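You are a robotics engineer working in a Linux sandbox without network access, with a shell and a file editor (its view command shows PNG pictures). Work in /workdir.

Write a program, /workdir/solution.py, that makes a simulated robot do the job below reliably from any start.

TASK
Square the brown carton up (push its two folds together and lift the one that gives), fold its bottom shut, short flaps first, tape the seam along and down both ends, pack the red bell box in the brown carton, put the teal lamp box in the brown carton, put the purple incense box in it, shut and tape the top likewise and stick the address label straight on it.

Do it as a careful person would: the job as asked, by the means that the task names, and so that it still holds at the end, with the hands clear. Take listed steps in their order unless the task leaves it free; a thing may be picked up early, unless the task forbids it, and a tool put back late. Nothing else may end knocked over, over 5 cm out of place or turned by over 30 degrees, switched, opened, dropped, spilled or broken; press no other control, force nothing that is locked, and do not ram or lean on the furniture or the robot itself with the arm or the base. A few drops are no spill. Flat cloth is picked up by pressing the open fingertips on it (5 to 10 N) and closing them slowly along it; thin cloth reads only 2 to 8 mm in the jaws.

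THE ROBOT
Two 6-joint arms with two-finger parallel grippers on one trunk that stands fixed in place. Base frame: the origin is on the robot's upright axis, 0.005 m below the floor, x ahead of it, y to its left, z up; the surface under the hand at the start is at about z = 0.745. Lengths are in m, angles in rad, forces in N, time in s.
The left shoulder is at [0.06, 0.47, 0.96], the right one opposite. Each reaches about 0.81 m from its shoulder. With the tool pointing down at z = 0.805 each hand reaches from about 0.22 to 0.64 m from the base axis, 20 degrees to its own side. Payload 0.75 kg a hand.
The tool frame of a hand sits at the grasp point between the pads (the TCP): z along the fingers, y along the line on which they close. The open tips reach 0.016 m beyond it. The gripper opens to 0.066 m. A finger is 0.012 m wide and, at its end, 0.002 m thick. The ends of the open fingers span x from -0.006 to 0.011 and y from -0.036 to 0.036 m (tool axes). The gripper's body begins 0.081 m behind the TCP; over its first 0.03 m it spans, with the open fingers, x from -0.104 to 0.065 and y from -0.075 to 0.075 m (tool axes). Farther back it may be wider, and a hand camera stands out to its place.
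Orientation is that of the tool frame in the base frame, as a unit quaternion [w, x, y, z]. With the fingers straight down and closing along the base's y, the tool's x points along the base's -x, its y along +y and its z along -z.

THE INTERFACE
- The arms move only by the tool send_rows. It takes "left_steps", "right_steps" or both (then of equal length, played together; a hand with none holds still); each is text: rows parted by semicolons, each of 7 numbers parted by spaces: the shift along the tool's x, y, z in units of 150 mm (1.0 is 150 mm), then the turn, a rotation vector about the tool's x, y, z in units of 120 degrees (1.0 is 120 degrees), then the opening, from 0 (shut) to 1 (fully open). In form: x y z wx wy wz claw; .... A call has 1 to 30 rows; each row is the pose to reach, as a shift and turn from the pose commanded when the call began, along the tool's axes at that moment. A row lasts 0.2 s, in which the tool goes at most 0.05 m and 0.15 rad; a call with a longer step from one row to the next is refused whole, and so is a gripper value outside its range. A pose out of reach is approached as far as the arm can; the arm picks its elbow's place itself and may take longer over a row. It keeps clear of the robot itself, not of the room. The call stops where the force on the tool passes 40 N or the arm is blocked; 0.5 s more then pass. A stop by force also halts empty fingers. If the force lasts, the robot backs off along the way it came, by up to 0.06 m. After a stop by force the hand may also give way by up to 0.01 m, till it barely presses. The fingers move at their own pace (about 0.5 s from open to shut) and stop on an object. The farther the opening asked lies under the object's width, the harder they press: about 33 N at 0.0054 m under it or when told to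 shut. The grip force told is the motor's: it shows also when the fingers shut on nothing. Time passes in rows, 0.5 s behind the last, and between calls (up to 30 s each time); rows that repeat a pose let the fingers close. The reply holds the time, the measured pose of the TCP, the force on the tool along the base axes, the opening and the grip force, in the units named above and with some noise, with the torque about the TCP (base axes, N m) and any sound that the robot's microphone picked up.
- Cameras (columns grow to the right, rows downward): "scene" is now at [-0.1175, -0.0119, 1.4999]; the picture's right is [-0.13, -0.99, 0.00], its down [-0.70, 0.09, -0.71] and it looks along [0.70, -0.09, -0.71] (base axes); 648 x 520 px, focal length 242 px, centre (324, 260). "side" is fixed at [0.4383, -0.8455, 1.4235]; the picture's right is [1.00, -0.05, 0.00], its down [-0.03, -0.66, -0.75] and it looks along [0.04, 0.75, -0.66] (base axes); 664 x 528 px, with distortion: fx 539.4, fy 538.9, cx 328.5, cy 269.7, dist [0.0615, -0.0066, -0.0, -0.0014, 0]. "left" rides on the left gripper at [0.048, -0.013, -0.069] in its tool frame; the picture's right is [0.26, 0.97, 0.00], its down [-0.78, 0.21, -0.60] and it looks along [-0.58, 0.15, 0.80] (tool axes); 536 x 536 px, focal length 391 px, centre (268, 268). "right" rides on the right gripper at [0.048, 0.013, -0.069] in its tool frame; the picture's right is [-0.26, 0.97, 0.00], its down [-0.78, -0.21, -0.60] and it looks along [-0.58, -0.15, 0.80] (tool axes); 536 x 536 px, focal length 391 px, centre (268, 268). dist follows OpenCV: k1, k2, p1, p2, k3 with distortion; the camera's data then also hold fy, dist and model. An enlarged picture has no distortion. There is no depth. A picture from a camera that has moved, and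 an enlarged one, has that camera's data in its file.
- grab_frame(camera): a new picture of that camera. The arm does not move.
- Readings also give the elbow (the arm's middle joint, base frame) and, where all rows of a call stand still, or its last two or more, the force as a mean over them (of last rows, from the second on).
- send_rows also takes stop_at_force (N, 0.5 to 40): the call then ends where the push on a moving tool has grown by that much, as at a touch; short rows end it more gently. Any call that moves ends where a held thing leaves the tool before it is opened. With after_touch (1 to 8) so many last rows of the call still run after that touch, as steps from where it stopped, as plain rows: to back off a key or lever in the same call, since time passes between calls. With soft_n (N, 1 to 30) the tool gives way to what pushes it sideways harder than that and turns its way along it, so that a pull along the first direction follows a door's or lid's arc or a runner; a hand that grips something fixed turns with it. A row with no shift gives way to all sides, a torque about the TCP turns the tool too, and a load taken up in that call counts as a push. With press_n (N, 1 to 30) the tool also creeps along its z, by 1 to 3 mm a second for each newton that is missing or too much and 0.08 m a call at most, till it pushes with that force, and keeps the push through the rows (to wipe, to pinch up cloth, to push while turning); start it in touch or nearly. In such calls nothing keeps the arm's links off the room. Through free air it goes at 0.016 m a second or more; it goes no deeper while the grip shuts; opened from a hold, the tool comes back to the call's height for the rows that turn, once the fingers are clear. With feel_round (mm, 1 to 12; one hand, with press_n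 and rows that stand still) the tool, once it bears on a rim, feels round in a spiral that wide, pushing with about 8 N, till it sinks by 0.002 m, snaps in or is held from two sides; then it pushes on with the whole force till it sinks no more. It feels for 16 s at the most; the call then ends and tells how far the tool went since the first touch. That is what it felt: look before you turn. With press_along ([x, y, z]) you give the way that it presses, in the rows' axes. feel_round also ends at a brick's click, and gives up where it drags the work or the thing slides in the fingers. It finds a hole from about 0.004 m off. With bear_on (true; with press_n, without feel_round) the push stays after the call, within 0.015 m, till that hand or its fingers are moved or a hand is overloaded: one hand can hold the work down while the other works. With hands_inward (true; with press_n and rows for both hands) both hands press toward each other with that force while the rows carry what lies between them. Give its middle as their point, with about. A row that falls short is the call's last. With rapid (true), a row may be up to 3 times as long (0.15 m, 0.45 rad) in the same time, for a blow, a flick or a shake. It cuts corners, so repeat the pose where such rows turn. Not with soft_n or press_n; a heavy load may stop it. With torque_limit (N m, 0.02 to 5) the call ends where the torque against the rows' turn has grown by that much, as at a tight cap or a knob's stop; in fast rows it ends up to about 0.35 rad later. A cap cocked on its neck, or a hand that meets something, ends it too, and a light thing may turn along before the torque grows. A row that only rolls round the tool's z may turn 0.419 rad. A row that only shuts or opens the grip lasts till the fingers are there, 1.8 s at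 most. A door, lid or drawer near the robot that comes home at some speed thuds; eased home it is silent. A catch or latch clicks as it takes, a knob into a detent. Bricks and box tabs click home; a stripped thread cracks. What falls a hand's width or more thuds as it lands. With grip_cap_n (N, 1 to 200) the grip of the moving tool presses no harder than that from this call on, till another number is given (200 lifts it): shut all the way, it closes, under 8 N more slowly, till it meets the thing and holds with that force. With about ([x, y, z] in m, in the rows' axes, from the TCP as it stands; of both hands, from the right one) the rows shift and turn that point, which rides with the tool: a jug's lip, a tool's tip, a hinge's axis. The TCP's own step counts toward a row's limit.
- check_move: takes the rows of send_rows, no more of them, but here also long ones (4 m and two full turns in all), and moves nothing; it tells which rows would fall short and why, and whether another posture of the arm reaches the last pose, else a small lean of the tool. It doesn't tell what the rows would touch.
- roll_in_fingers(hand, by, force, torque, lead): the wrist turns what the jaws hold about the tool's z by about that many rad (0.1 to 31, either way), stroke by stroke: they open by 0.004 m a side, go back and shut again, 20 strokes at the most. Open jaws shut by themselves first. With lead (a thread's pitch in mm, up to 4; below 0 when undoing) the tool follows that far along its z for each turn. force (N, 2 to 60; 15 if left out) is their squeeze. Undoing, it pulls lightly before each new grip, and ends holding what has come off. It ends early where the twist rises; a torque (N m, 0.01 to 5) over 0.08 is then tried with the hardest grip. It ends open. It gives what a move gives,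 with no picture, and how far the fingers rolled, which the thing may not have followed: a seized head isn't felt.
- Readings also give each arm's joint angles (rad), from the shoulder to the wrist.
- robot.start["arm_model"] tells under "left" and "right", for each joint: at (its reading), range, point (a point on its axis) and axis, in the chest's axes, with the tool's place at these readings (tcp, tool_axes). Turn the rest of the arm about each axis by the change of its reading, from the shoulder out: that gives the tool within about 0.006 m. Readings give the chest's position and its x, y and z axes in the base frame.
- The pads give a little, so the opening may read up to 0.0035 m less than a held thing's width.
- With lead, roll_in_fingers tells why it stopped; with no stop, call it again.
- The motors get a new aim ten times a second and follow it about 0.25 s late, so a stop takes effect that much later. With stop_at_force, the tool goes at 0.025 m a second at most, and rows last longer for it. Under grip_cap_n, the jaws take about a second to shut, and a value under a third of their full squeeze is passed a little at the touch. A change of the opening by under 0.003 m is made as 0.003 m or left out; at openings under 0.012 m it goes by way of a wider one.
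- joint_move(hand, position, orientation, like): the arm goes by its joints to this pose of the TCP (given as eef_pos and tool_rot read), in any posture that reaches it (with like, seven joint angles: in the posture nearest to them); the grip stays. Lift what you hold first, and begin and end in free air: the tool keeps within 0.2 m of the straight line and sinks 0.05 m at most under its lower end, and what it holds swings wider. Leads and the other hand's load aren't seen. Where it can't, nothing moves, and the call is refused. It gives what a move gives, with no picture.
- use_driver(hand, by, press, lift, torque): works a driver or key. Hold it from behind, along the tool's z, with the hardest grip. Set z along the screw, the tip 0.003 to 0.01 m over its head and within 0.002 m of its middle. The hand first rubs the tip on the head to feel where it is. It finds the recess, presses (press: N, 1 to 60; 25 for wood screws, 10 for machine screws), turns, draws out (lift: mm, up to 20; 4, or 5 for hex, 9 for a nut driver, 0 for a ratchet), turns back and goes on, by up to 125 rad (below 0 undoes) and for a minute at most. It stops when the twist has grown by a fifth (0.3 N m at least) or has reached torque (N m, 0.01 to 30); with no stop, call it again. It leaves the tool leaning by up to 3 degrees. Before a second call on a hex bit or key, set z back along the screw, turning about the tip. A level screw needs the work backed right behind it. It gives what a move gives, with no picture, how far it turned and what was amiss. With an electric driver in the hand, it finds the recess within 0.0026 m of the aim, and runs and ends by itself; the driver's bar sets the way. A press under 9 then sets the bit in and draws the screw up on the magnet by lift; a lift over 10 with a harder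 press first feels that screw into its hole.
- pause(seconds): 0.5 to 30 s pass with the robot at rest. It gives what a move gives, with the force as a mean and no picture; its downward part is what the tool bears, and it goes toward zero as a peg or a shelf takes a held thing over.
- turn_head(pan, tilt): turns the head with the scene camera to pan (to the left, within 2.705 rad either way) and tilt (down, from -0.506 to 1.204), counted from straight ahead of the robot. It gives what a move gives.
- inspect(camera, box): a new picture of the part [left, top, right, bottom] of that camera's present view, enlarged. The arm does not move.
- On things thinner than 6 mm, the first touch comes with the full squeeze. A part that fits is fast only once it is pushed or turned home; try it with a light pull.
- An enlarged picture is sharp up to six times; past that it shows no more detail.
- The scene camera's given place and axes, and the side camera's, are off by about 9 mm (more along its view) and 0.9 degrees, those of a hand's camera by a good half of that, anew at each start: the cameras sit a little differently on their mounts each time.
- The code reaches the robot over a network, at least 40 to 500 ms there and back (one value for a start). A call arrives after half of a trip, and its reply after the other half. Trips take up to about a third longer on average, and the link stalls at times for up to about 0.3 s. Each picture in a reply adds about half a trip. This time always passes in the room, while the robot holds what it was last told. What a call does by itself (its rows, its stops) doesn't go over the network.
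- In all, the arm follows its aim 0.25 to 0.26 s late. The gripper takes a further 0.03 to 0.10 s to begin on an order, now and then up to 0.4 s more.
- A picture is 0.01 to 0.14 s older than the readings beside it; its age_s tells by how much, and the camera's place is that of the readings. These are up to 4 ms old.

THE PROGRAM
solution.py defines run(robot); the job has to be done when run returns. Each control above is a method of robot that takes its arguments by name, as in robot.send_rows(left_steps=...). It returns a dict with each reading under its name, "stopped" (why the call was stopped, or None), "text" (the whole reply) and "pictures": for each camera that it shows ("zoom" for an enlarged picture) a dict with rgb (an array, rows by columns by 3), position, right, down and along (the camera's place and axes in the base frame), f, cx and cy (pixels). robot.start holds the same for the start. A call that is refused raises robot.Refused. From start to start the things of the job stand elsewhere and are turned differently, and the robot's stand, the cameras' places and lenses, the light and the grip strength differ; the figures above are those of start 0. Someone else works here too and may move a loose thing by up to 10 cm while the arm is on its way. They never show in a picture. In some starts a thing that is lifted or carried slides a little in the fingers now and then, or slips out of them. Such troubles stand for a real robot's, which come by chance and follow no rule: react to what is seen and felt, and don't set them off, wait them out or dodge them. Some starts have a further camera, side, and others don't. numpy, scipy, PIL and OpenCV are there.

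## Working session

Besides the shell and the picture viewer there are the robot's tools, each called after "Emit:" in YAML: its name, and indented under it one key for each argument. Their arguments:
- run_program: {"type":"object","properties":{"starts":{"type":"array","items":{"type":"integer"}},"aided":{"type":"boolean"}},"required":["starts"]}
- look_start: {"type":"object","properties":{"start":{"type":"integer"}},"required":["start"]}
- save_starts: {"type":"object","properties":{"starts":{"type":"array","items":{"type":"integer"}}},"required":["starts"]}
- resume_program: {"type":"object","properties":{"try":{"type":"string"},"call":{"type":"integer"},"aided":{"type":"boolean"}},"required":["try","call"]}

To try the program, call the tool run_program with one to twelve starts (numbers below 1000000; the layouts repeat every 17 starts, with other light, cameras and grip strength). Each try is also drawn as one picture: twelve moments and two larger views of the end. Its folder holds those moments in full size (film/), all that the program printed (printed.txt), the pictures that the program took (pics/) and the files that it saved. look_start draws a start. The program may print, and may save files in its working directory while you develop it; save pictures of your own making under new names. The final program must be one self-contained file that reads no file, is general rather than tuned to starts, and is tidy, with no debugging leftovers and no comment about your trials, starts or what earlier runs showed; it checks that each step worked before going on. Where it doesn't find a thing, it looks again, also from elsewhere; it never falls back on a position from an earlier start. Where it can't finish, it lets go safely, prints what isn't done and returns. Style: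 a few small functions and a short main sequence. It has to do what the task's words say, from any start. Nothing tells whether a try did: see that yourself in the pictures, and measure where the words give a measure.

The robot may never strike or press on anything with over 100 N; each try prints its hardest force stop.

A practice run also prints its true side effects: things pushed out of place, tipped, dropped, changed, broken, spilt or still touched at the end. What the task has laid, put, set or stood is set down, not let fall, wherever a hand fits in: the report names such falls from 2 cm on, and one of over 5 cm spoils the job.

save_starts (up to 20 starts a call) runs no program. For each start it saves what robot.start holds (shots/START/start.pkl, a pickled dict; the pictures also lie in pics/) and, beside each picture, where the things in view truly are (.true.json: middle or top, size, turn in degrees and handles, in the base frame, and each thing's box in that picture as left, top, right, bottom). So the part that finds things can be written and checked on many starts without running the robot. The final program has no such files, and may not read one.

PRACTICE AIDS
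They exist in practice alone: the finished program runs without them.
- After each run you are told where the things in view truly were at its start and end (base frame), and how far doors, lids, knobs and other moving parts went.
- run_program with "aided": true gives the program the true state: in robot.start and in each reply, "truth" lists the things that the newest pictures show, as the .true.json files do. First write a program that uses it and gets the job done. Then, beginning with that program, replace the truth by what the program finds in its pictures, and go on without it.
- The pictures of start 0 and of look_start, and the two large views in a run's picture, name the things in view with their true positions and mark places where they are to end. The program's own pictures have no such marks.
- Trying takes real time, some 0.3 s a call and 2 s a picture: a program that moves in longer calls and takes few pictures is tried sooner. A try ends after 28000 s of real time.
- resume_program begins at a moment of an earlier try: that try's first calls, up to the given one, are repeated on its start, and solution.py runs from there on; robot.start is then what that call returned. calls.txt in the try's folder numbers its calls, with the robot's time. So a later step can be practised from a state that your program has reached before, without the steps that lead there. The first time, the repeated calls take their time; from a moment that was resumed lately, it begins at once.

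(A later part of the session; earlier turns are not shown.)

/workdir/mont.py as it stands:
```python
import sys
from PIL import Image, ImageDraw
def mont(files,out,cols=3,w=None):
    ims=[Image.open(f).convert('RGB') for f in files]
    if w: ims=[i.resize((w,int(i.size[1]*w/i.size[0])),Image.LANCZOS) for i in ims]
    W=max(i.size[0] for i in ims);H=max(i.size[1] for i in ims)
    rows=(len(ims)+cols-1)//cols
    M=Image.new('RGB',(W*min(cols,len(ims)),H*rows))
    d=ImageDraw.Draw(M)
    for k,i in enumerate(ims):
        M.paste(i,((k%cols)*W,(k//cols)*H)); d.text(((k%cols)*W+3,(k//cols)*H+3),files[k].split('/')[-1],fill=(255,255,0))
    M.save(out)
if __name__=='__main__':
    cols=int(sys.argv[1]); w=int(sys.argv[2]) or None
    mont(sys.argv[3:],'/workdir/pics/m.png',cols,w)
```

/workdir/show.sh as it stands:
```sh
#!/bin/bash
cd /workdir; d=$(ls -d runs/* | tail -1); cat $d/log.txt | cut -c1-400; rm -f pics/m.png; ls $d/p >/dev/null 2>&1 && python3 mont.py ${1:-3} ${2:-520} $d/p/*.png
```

Emit:
run_program:
  starts: [0]
  aided: true

```text
start 0: the program crashed; ended at 24 s after 15 calls; force stops 0; side effects: none; picture: runs/067_start0/film.png
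truly, at the start (base frame, m): brown carton middle [0.411, -0.132, 0.747], turned -82.0 degrees; red bell box middle [0.431, 0.189, 0.794], turned -82.0 degrees; brown carton inside top [0.367, -0.138, 0.833], turned -82.0 degrees; teal lamp box middle [0.445, 0.09, 0.787], turned -82.0 degrees; purple incense box middle [0.522, 0.151, 0.775], turned -82.0 degrees; address label middle [0.3, 0.12, 0.832], turned -82.0 degrees; label feeder middle [0.325, 0.124, 0.794], turned -82.0 degrees; order board middle [0.394, 0.133, 0.751], turned -82.0 degrees; brown carton back bottom flap middle [0.342, -0.313, 0.756], turned to 0.0 degrees (shut 90.0, open 0.0); brown carton front bottom flap middle [0.318, -0.145, 0.747], turned to 0.0 degrees (shut 90.0, open 0.0); brown carton back wall middle [0.435, -0.3, 0.756], turned to 178.0 degrees (shut 90.0, open 0.0); brown carton left bottom flap middle [0.317, -0.11, 0.753], turned to 0.0 degrees (shut 90.0, open 0.0); brown carton left wall middle [0.406, -0.097, 0.753], turned to 2.0 degrees (shut 90.0, open 0.0); brown carton right bottom flap middle [0.351, -0.348, 0.75], turned to -0.0 degrees (shut 90.0, open 0.0); brown carton right wall middle [0.44, -0.335, 0.75], turned to 2.0 degrees (shut 90.0, open 0.0); brown carton left top flap middle [0.495, -0.085, 0.753], turned to 0.0 degrees (shut 90.0, open 0.0)
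truly, at the end (base frame, m): brown carton middle [0.411, -0.132, 0.747], turned -82.0 degrees; red bell box middle [0.431, 0.189, 0.794], turned -82.0 degrees; brown carton inside top [0.367, -0.138, 0.833], turned -82.0 degrees; teal lamp box middle [0.445, 0.09, 0.787], turned -82.0 degrees; purple incense box middle [0.522, 0.151, 0.775], turned -82.0 degrees; address label middle [0.3, 0.12, 0.832], turned -82.0 degrees; brown carton left wall middle [0.406, -0.097, 0.753], turned to 2.0 degrees (shut 90.0, open 0.0); brown carton left bottom flap middle [0.317, -0.11, 0.753], turned to 0.0 degrees (shut 90.0, open 0.0); brown carton front bottom flap middle [0.318, -0.145, 0.747], turned to 0.0 degrees (shut 90.0, open 0.0); brown carton left top flap middle [0.495, -0.085, 0.753], turned to 0.0 degrees (shut 90.0, open 0.0); label feeder middle [0.325, 0.124, 0.794], turned -82.0 degrees; brown carton front top flap middle [0.504, -0.119, 0.747], turned to 0.0 degrees (shut 90.0, open 0.0); order board middle [0.394, 0.133, 0.751], turned -82.0 degrees; brown carton back wall middle [0.435, -0.3, 0.756], turned to 178.0 degrees (shut 90.0, open 0.0); brown carton back bottom flap middle [0.342, -0.313, 0.756], turned to 0.0 degrees (shut 90.0, open 0.0); brown carton back top flap middle [0.528, -0.287, 0.756], turned to 0.0 degrees (shut 90.0, open 0.0)
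truly, parts that move: brown carton back bottom flap turns from 90 (shut) to 0 (open) degrees: 0 at the start, 0 to 0 on the way, 0 at the end; brown carton front bottom flap turns from 90 (shut) to 0 (open) degrees: 0 at the start, 0 to 0 on the way, 0 at the end; brown carton back wall turns from 90 (shut) to 0 (open) degrees: 178 at the start, 178 to 178 on the way, 178 at the end; brown carton left bottom flap turns from 90 (shut) to 0 (open) degrees: 0 at the start, 0 to 0 on the way, 0 at the end; brown carton left wall turns from 90 (shut) to 0 (open) degrees: 2 at the start, 2 to 2 on the way, 2 at the end; brown carton right bottom flap turns from 90 (shut) to 0 (open) degrees: -0 at the start, -0 to -0 on the way, -0 at the end; brown carton right wall turns from 90 (shut) to 0 (open) degrees: 2 at the start, 2 to 2 on the way, 2 at the end; brown carton left top flap turns from 90 (shut) to 0 (open) degrees: 0 at the start, 0 to 0 on the way, 0 at the end
Traceback (most recent call last):
  File "solution.py", line 16, in run
    t0=time.process_time(); mat=calibrate(body,eyes,mat); cmp('mat',mat.shifted(0,0,.00175),'brown carton'); log('cpu',time.process_time()-t0)
                                ~~~~~~~~~^^^^^^^^^^^^^^^
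  File "/workdir/dev/sight.py", line 272, in calibrate
    seen = [*sightings(body, eyes, body.right, mat), *sightings(body, eyes, body.left, mat)]
           ^^^^^^^^^^^^^^^^^^^^^^^^^^^^^^^^^^^^^^^^^^^^^^^^^^^^^^^^^^^^^^^^^^^^^^^^^^^^^^^^^
  File "/workdir/dev/sight.py", line 263, in sightings
    _, share, edges = refine(view, flat_shape, *search(view, flat_shape, mat, hiders, 0.06, 9, [()]), hiders, range(6))
                      ~~~~~~^^^^^^^^^^^^^^^^^^^^^^^^^^^^^^^^^^^^^^^^^^^^^^^^^^^^^^^^^^^^^^^^^^^^^^^^^^^^^^^^^^^^^^^^^^^
  File "solution.py", line 8, in refine
    out=rf(view,shape,*a); draw(view,shape(*out[0]),a[2],f'p/{R.n:03d}.png'); log(R.n,'share',round(out[1],2),out[2].sought); return out
  File "/workdir/dev/sight.py", line 192, in refine
    edges = Edges(view, shape(*changed(x)), hiders, reach)
  File "/workdir/dev/sight.py", line 140, in __init__
    raise Failed("a thing is hidden from the camera")
core.Failed: a thing is hidden from the camera
```

```bash
cd /workdir; ./show.sh 6 330 | tr '\n' ';'
```

```text
9 share 0.92 384;board [-3.3 -9.2  0. ] -0.5;10 share 0.73 517;mat [-4.1 -9.9 -0.2] -0.3;
```

```bash
cd /workdir && ls && ls dev && wc -l dev/*.py
```

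```text
dev
mont.py
pics
runs
shots
show.sh
solution.py
start0
__pycache__
calfit.py
calfit2.py
core.py
core_v1.py
dbg.py
diag.py
dry.py
handview.py
kin.py
kp.py
layouts.pkl
layouts.py
lib.py
ortho.py
pnp.pkl
pnp.py
rec.py
servo.py
servofit.py
sight.py
stages.py
   16 dev/calfit.py
   21 dev/calfit2.py
  410 dev/core.py
  266 dev/core_v1.py
  103 dev/dbg.py
   25 dev/diag.py
   15 dev/dry.py
   16 dev/handview.py
   85 dev/kin.py
    7 dev/kp.py
   19 dev/layouts.py
  111 dev/lib.py
   28 dev/ortho.py
   60 dev/pnp.py
   50 dev/rec.py
   37 dev/servo.py
   21 dev/servofit.py
  294 dev/sight.py
  158 dev/stages.py
 1742 total
```

```bash
cd /workdir && cat dev/core.py
```

```text
import copy
import itertools
from functools import partial
from typing import NamedTuple

import cv2
import numpy as np
from scipy.optimize import least_squares
from scipy.spatial.transform import Rotation

X, Y, Z = np.eye(3)


class Failed(Exception):
    """A step of the job could not be done."""


# ---------------------------------------------------------------- geometry

def norm(v):
    return np.linalg.norm(v, axis=-1)


def unit(v):
    return np.asarray(v, float) / norm(v)[..., None]


def turn(vector):
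    vector = np.array(vector, float)
    return Rotation.from_rotvec(vector.reshape(-1, 3)).as_matrix().reshape(*vector.shape, 3)


def rot(axis, degrees):
    return turn(unit(axis) * np.radians(degrees))


def rotvec(R):
    return Rotation.from_matrix(R).as_rotvec()


def frame(z, y):
    """Tool axes with the fingers along z that close along y."""
    z = unit(z)
    y = unit(y - z * (y @ z))
    return np.column_stack([np.cross(y, z), y, z])


def aimed(direction, pitch):
    """Tool axes that point along a level direction, pitch degrees downward, with level jaws."""
    side = np.cross(Z, direction)
    return rot(side, pitch) @ frame(direction, side)


class Place(NamedTuple):
    """Where a thing is. For things on the table u points to the right and v away from the robot."""
    p: np.ndarray
    R: np.ndarray
    u = property(lambda self: self.R[:, 0])
    v = property(lambda self: self.R[:, 1])

    def at(self, u, v, w=0.0):
        return self.p + self.R @ [u, v, w]

    def shifted(self, u, v, w=0.0, yaw=0.0):
        return Place(self.at(u, v, w), self.R @ rot(Z, yaw))

    def turned(self, axis, degrees):
        return Place(self.p, self.R @ rot(axis, degrees))

    def nudged(self, change):
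        """This place shifted and turned (by a rotation vector) along its own axes."""
        return Place(self.at(*change[:3]), self.R @ turn(change[3:]))

    def __matmul__(self, inner):
        return Place(self.at(*inner.p), self.R @ inner.R)

    def within(self, outer):
        return Place((self.p - outer.p) @ outer.R, outer.R.T @ self.R)

    def block(self, low, high):
        """The block that spans low to high in this place's axes."""
        return self.at(*np.add(low, high) / 2), self.R, np.subtract(high, low) / 2


def clearance(centres, radii, blocks):
    """The least gap between balls (by rows of a path) and blocks."""
    middles, axes, halves = map(np.array, zip(*blocks))
    outside = np.abs(np.einsum("nkbi,bij->nkbj", centres[:, :, None] - middles, axes)) - halves
    gaps = norm(np.maximum(outside, 0)) + np.minimum(outside.max(axis=-1), 0)
    return (gaps - radii[:, None]).min(axis=(1, 2))


# ---------------------------------------------------------------- arms

UPPER, FORE, HAND = np.array([0.06, 0, 0.3]), 0.3, 0.1997
TOOL = np.array([[0, 0, 1], [0, 1, 0], [-1, 0, 0.0]])
LOWEST = np.array([-3.054, -1.815, 0.035, -3.054, -1.832, -3.054])
HIGHEST = np.array([3.054, 1.221, 3.106, 3.054, 2.199, 3.054])
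NEAREST, FARTHEST = 0.135, 0.599
PARKED = np.array([0.2, -0.2, 1.6, 0, 1.1, 0])
JAWS = 0.066
FAST, STEADY, SLOW = 0.025, 0.012, 0.006
# A joint comes to rest off its command by its sag (linear in the levers of elbow,
# wrist, hand and camera) and by its friction, which grows with that sag.
SAG = np.array([[0, 0, 0, 0], [0.0334, -0.0033, 0.0276, -0.0035], [0, -0.0027, 0.028, -0.0077],
                [0, 0, 0.0728, 0.0118], [0, 0, 0.0233, 0.0118], [0, 0, 0, 0.025]])
BIAS = np.array([0, 0.0078, -0.0025, 0, 0, 0])
FRICTION = np.array([0.0028, 0.0107, 0.0053, 0.0032, 0.0043, 0.0038])
LOAD_FRICTION = np.array([0, 0.593, 0.384, 0, 0, 0])
STIFFNESS = np.array([170, 170, 300, 60, 150, 18.0])
# The hand as balls (x, y, z, radius) in the tool's axes: fingers, rail, cameras, wrist.
HAND_BALLS = np.array(
    [[x, side * y, z, r] for x, y, z, r in [(0.003, 0.002, 0.012, 0.005), (0.003, 0.008, -0.012, 0.012),
                                            (-0.008, 0.016, -0.045, 0.013), (0.016, 0.016, -0.045, 0.013),
                                            (-0.008, 0.063, -0.088, 0.014), (0.013, 0.063, -0.088, 0.014),
                                            (0.003, 0.025, -0.095, 0.025)] for side in (1, -1)]
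    + [[0.054, 0.015, -0.08, 0.013], [0.054, -0.015, -0.08, 0.013], [-0.08, 0, -0.105, 0.026],
       [-0.045, 0, -0.115, 0.025], [0, 0, -0.135, 0.035], [0, 0, -0.2, 0.04]])


class Way(NamedTuple):
    """A waypoint: true tool pose, opening on the way there, force to press with and metres a row."""
    p: np.ndarray
    R: np.ndarray
    grip: float
    pace: float = FAST
    push: np.ndarray = np.zeros(3)

    def moved(self, shift, pace=FAST):
        return Way(self.p + shift, self.R, self.grip, pace)


def tips(point, R, grip, pace=FAST, push=np.zeros(3), finger=0):
    """The waypoint that puts the fingertips' middle (or one finger, +1 or -1) on a point."""
    return Way(point - R @ [0.003, finger * grip * JAWS / 2, 0.016], R, grip, pace, push)


def rows_between(a, b):
    return int(np.ceil(max(norm(b.p - a.p) / b.pace, norm(rotvec(a.R.T @ b.R)) / (0.04 + 4 * b.pace), 1e-6)))


def between(a, b, rows):
    """Places, axes and pushes from waypoint a (left out) to b."""
    share = np.arange(1, rows + 1)[:, None] / rows
    return a.p + share * (b.p - a.p), a.R @ turn(share * rotvec(a.R.T @ b.R)), a.push + share * (b.push - a.push)


class Arm:
    """One arm: its true pose, and the commands that bring it to a true pose."""

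    def __init__(self, name, reply):
        self.name = name
        self.side = 1 if name == "left" else -1
        self.shoulder = np.array([0.06, 0.47 * self.side, 0.96])
        self.signs = np.array([-self.side, 1, 1, -self.side, 1, -self.side])
        self.offsets = np.zeros(6)
        self.weight, self.load = 0.0, np.zeros((0, 4))
        self.grip = min(1.0, reply[name + "_width"] / JAWS)
        self.read(reply)
        self.halt()

    def read(self, reply):
        w, x, y, z = reply[self.name + "_tool_rot"]
        self.told = Place(np.array(reply[self.name + "_eef_pos"]), Rotation.from_quat([x, y, z, w]).as_matrix())
        self.q = np.delete(reply[self.name + "_joint angles"], 2) * self.signs
        if abs(self.q[4]) > 0.1:
            self.q = self.angles(self.told.p[None], self.told.R[None], self.q)[0]
        self.width = reply[self.name + "_width"]
        self.force = np.array(reply[self.name + "_wrist_force"])

    def halt(self):
        """After a stop the robot's own command is known only roughly."""
        self.aim, self.target, self.unsure = self.told, self.q + self.offsets, True
        self.heading, self.push = np.zeros(6), np.zeros(3)

    @property
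    def pose(self):
        return Place(*self.chain(self.q + self.offsets)[:2])

    @property
    def goal(self):
        return Way(*self.chain(self.target)[:2], self.grip, FAST, self.push)

    def chain(self, q):
        """Tool place and axes, each joint's axis, the elbow and the wrist at joint angles q."""
        q = np.moveaxis(q, -1, 0)[..., None]
        waist = turn(q[0] * Z)
        elbow = self.shoulder + waist @ turn(q[1] * Y) @ UPPER
        fore = waist @ turn((q[1] + q[2] - np.pi / 2) * Y)
        wrist = elbow + FORE * fore[..., 0]
        rolled = fore @ turn(q[3] * X)
        hand = rolled @ turn(q[4] * Y) @ turn(q[5] * X)
        axes = [waist[..., 2], waist[..., 1], waist[..., 1], fore[..., 0], rolled[..., 1], hand[..., 0]]
        return wrist + HAND * hand[..., 0], hand @ TOOL, np.stack(axes, axis=-2), elbow, wrist

    def angles(self, p, R, before):
        """The joint angles along a path of tool poses, going on from the angles before."""
        wrist = p - HAND * R[..., 2] - self.shoulder
        upper, bend = norm(UPPER), np.arctan2(UPPER[0], UPPER[2])
        far = np.clip(norm(wrist), 0.02, upper + FORE - 1e-6)
        waist = np.arctan2(wrist[:, 1], wrist[:, 0])
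        lift = np.arctan2(norm(wrist[:, :2]), wrist[:, 2]) - bend
        lift -= np.arccos((upper ** 2 + far ** 2 - FORE ** 2) / (2 * upper * far))
        elbow = np.pi + bend - np.arccos((upper ** 2 + FORE ** 2 - far ** 2) / (2 * upper * FORE))
        M = turn(np.outer(np.pi / 2 - lift - elbow, Y)) @ turn(np.outer(-waist, Z)) @ R @ TOOL.T
        plain = np.arctan2(M[:, 1, 0], -M[:, 2, 0])
        roll = np.unwrap(np.r_[before[3], plain], period=np.pi)[1:]
        tilt = np.arccos(np.clip(M[:, 0, 0], -1, 1)) * np.cos(roll - plain)
        spin = np.unwrap(np.r_[before[5], np.arctan2(M[:, 0, 1], M[:, 0, 2]) + roll - plain])[1:]
        return np.column_stack([waist, lift, elbow, roll, tilt, spin])

    def room(self, p, R, q):
        """How far a path stays from the ends of the arm's reach and joints, in metres (a radian as 0.1)."""
        reach, motors = norm(p - HAND * R[..., 2] - self.shoulder), q - self.offsets
        jerk = np.abs(np.diff(q, axis=0, prepend=q[:1])).max()
        return min(FARTHEST - reach.max(), reach.min() - NEAREST, 0.1 * (0.9 - jerk),
                   0.1 * np.minimum(motors - LOWEST, HIGHEST - motors).min() - 0.003)

    def posture(self, ways):
        """The joint angles at the first waypoint from which the arm follows them all best."""
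        parts = [between(a, b, rows_between(a, b)) for a, b in zip(ways[:1] + ways, ways)]
        p, R, _ = map(np.concatenate, zip(*parts))
        paths = [self.angles(p, R, [0, 0, 0, roll, 0, 0]) for roll in (-np.pi / 2, np.pi / 2)]
        return max(paths, key=lambda q: min(self.room(p, R, q), 0.02) - 0.001 * norm(q[0] - self.target))[0]

    def balls(self, q, loaded=True):
        """Balls round the hand, its load and the forearm along a joint path."""
        p, R, _, elbow, wrist = self.chain(q)
        balls = np.vstack([HAND_BALLS, self.load[:None if loaded else 0]])
        balls[:8, 1] += np.sign(balls[:8, 1]) * self.grip * JAWS / 2
        forearm = wrist[:, None] + np.linspace(0.2, 1, 5)[:, None] * (elbow - wrist)[:, None]
        return np.hstack([p[:, None] + balls[:, :3] @ R.transpose(0, 2, 1), forearm]), np.r_[balls[:, 3], [0.035] * 5]

    def commands(self, q, push):
        """The poses to ask for so that the true joints follow q and the tool presses with push."""
        p, R, axes, elbow, wrist = self.chain(q)
        shoulder = np.broadcast_to(self.shoulder, p.shape)
        joints = np.stack([shoulder, shoulder, elbow, wrist, wrist, wrist], axis=1)
        levers = [spot[:, None] - joints for spot in (elbow, wrist, wrist + 0.1 * R[..., 2])] + [-0.1 * R[:, None, :, 0]]
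        sag = sum(share * np.cross(lever, axes)[..., 2] for share, lever in zip(SAG.T, levers))
        effort = (np.cross(axes, p[:, None] - joints) * (push + self.weight * Z)[:, None]).sum(axis=-1) / STIFFNESS
        headings = []
        for change in np.diff(q, axis=0, prepend=self.target[None]):
            self.heading = np.clip(self.heading + change / 0.002, -1, 1)
            headings.append(self.heading)
        self.target, self.push = q[-1], push[-1]
        friction = np.array(headings) * (FRICTION + LOAD_FRICTION * np.abs(sag))
        asked = q - self.offsets - sag - BIAS + effort + friction
        self.asked = asked[-1]
        return list(map(Place, *self.chain(asked)[:2]))


class Body:
    """The robot with both arms. Without a robot it only rehearses and notes the room that it had."""

    def __init__(self, robot):
        self.robot = robot
        self.left, self.right = Arm("left", robot.start), Arm("right", robot.start)
        base = Place(np.zeros(3), np.eye(3))
        self.blocks = {"platform": base.block((-0.5, -0.6, 0), (0.175, 0.6, 0.833)),
                       "mast": base.block((-0.3, -0.1, 0), (-0.06, 0.1, 1.6)),
                       "left shoulder": base.block((0, 0.41, 0), (0.12, 0.53, 0.98)),
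                       "right shoulder": base.block((0, -0.53, 0), (0.12, -0.41, 0.98))}
        self.work = []
        self.room, self.heard = np.inf, ""

    def call(self, control, **arguments):
        reply = getattr(self.robot, control)(**arguments)
        self.heard += reply["text"]
        if "left_eef_pos" in reply:
            self.left.read(reply)
            self.right.read(reply)
        return reply

    def other(self, arm):
        return self.left if arm is self.right else self.right

    def rehearse(self, step, *arguments):
        """The least room, in metres, that the arms would have in a step; below zero it cannot be done."""
        double = copy.copy(self)
        double.robot, double.room, double.blocks = None, np.inf, dict(self.blocks)
        double.left, double.right = copy.copy(self.left), copy.copy(self.right)
        try:
            step(double, *arguments)
        except Failed:
            pass
        return double.room

    def gaps(self, arm, q, work=()):
        """How far an arm stays from the things and from the other arm along a joint path."""
        centres, radii = arm.balls(q)
        others, sizes = self.other(arm).balls(self.other(arm).target[None])
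        apart = norm(centres[:, :, None] - others) - radii[:, None] - sizes
        return np.minimum(apart.min(axis=(1, 2)), clearance(centres, radii, [*self.blocks.values(), *work]))

    def route(self, arm, last):
        """A joint path to the angles last that keeps off the things, the work and the other arm."""
        first, chance = arm.target, np.random.default_rng(0)
        vias = first + np.sort(chance.random((1500, 2, 6)), axis=1) * (last - first)
        vias += chance.normal(size=(1500, 2, 6)) * chance.random((1500, 1, 1)) * [0.4, 0.7, 0.7, 0.2, 0.5, 0]
        vias = np.clip(vias, LOWEST + 0.2, HIGHEST - 0.2)
        plans = [np.array([first, last])] + [np.array([first, *via, last]) for via in vias]
        ends = self.gaps(arm, plans[0], self.work)
        paces = np.array([0.06, 0.06, 0.07, 0.11, 0.11, 0.13])
        best, widest = None, -np.inf
        for plan in sorted(plans, key=lambda plan: norm(np.diff(plan, axis=0) / paces).sum()):
            q = np.vstack([np.linspace(a, b, int(norm((b - a) / paces)) + 2)[1:] for a, b in zip(plan, plan[1:])])
            rows = np.arange(len(q))
            wanted = np.minimum(0.03, np.minimum(ends[0] + 0.003 * rows, ends[1] + 0.003 * rows[::-1]) - 0.002)
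            spare = min((self.gaps(arm, q, self.work) - wanted).min(), arm.room(*arm.chain(q)[:2], q) + 0.003)
            if spare > widest:
                best, widest = q, spare
            if spare >= 0:
                break
        if widest < -0.015:
            raise Failed(f"the {arm.name} arm finds no free way")
        return best

    def enter(self, arm, ways):
        """Go through free air to the first waypoint, in a posture that suits the others too."""
        last = arm.posture(ways)
        self.open(arm, ways[0].grip)
        self.allow(arm, ways[0].p[None], ways[0].R[None], last[None])
        self.swing(arm, last)

    def park(self, arm):
        self.swing(arm, PARKED * [-arm.side, 1, 1, 1, 1, 1])

    def swing(self, arm, last):
        if self.robot:
            if arm.unsure:
                self.settle(arm, arm.q - [0, 0.04, 0, 0, 0, 0])
            q = self.route(arm, last)
            self.send({arm: arm.commands(q, np.zeros((len(q), 3)))})
            self.settle(arm, arm.asked)
        arm.target = last

    def settle(self, arm, q):
        """Put the motors at q by a joint move, which leaves their command known."""
        p, R = arm.chain(q)[:2]
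        x, y, z, w = Rotation.from_matrix(R).as_quat().tolist()
        self.call("joint_move", hand=arm.name, position=p.tolist(), orientation=[w, x, y, z],
                  like=np.insert(q * arm.signs, 2, 0).tolist())
        arm.aim, arm.target, arm.unsure = Place(p, R), arm.q + arm.offsets, False

    def allow(self, arm, p, R, q):
        room = arm.room(p, R, q)
        if not self.robot:
            self.room = room = min(self.room, room, self.gaps(arm, q).min())
        if room < -0.003:
            raise Failed(f"the {arm.name} hand cannot reach its work")

    def move(self, ways):
        """Lead the arms together through their lists of waypoints; the jaws change while they stand."""
        parts, last = {arm: [] for arm in ways}, {arm: arm.goal for arm in ways}
        for ends in zip(*ways.values()):
            ends = dict(zip(ways, ends))
            for arm, end in ends.items():
                if end.grip != arm.grip:
                    self.follow(parts)
                    self.open(arm, end.grip)
            rows = max(rows_between(last[arm], ends[arm]) for arm in ways)
            for arm in ways:
                parts[arm].append(between(last[arm], ends[arm], rows))
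            last = ends
        self.follow(parts)

    def go(self, arm, *ways):
        self.move({arm: ways})

    def follow(self, parts):
        commands = {}
        for arm in filter(parts.get, parts):
            p, R, push = map(np.concatenate, zip(*parts[arm]))
            q = arm.angles(p, R, arm.target)
            self.allow(arm, p, R, q)
            commands[arm], parts[arm] = arm.commands(q, push), []
        if commands:
            self.send(commands)

    def open(self, arm, grip):
        if grip != arm.grip:
            arm.grip = grip
            self.send({arm: [arm.aim]})

    def wait(self, seconds):
        if self.robot:
            self.call("pause", seconds=seconds)

    def send(self, commands, **options):
        """Send the arms' commanded poses, in rows and calls no longer than the robot takes."""
        if not self.robot:
            return
        rows, last = [], [Way(*arm.aim, 0) for arm in commands]
        for poses in zip(*commands.values()):
            ends = [Way(*pose, 0) for pose in poses]
            n = 1 + int(max(max(norm(b.p - a.p) / 0.048, norm(rotvec(a.R.T @ b.R)) / 0.147) for a, b in zip(last, ends)))
            rows += zip(*[map(Place, *between(a, b, n)[:2]) for a, b in zip(last, ends)])
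            last = ends
        for first in range(0, len(rows), 30):
            for arm, poses in zip(commands, zip(*rows[first:first + 30])):
                numbers = [np.r_[(p - arm.aim.p) @ arm.aim.R / 0.15, np.degrees(rotvec(arm.aim.R.T @ R)) / 120, arm.grip]
                           for p, R in poses]
                options[arm.name + "_steps"] = ";".join(" ".join(f"{x:.5f}" for x in row) for row in numbers)
                arm.aim = poses[-1]
            if self.call("send_rows", **options)["stopped"]:
                for arm in commands:
                    arm.halt()
                if len(rows) > 1:
                    raise Failed("a hand was stopped on its way")
```

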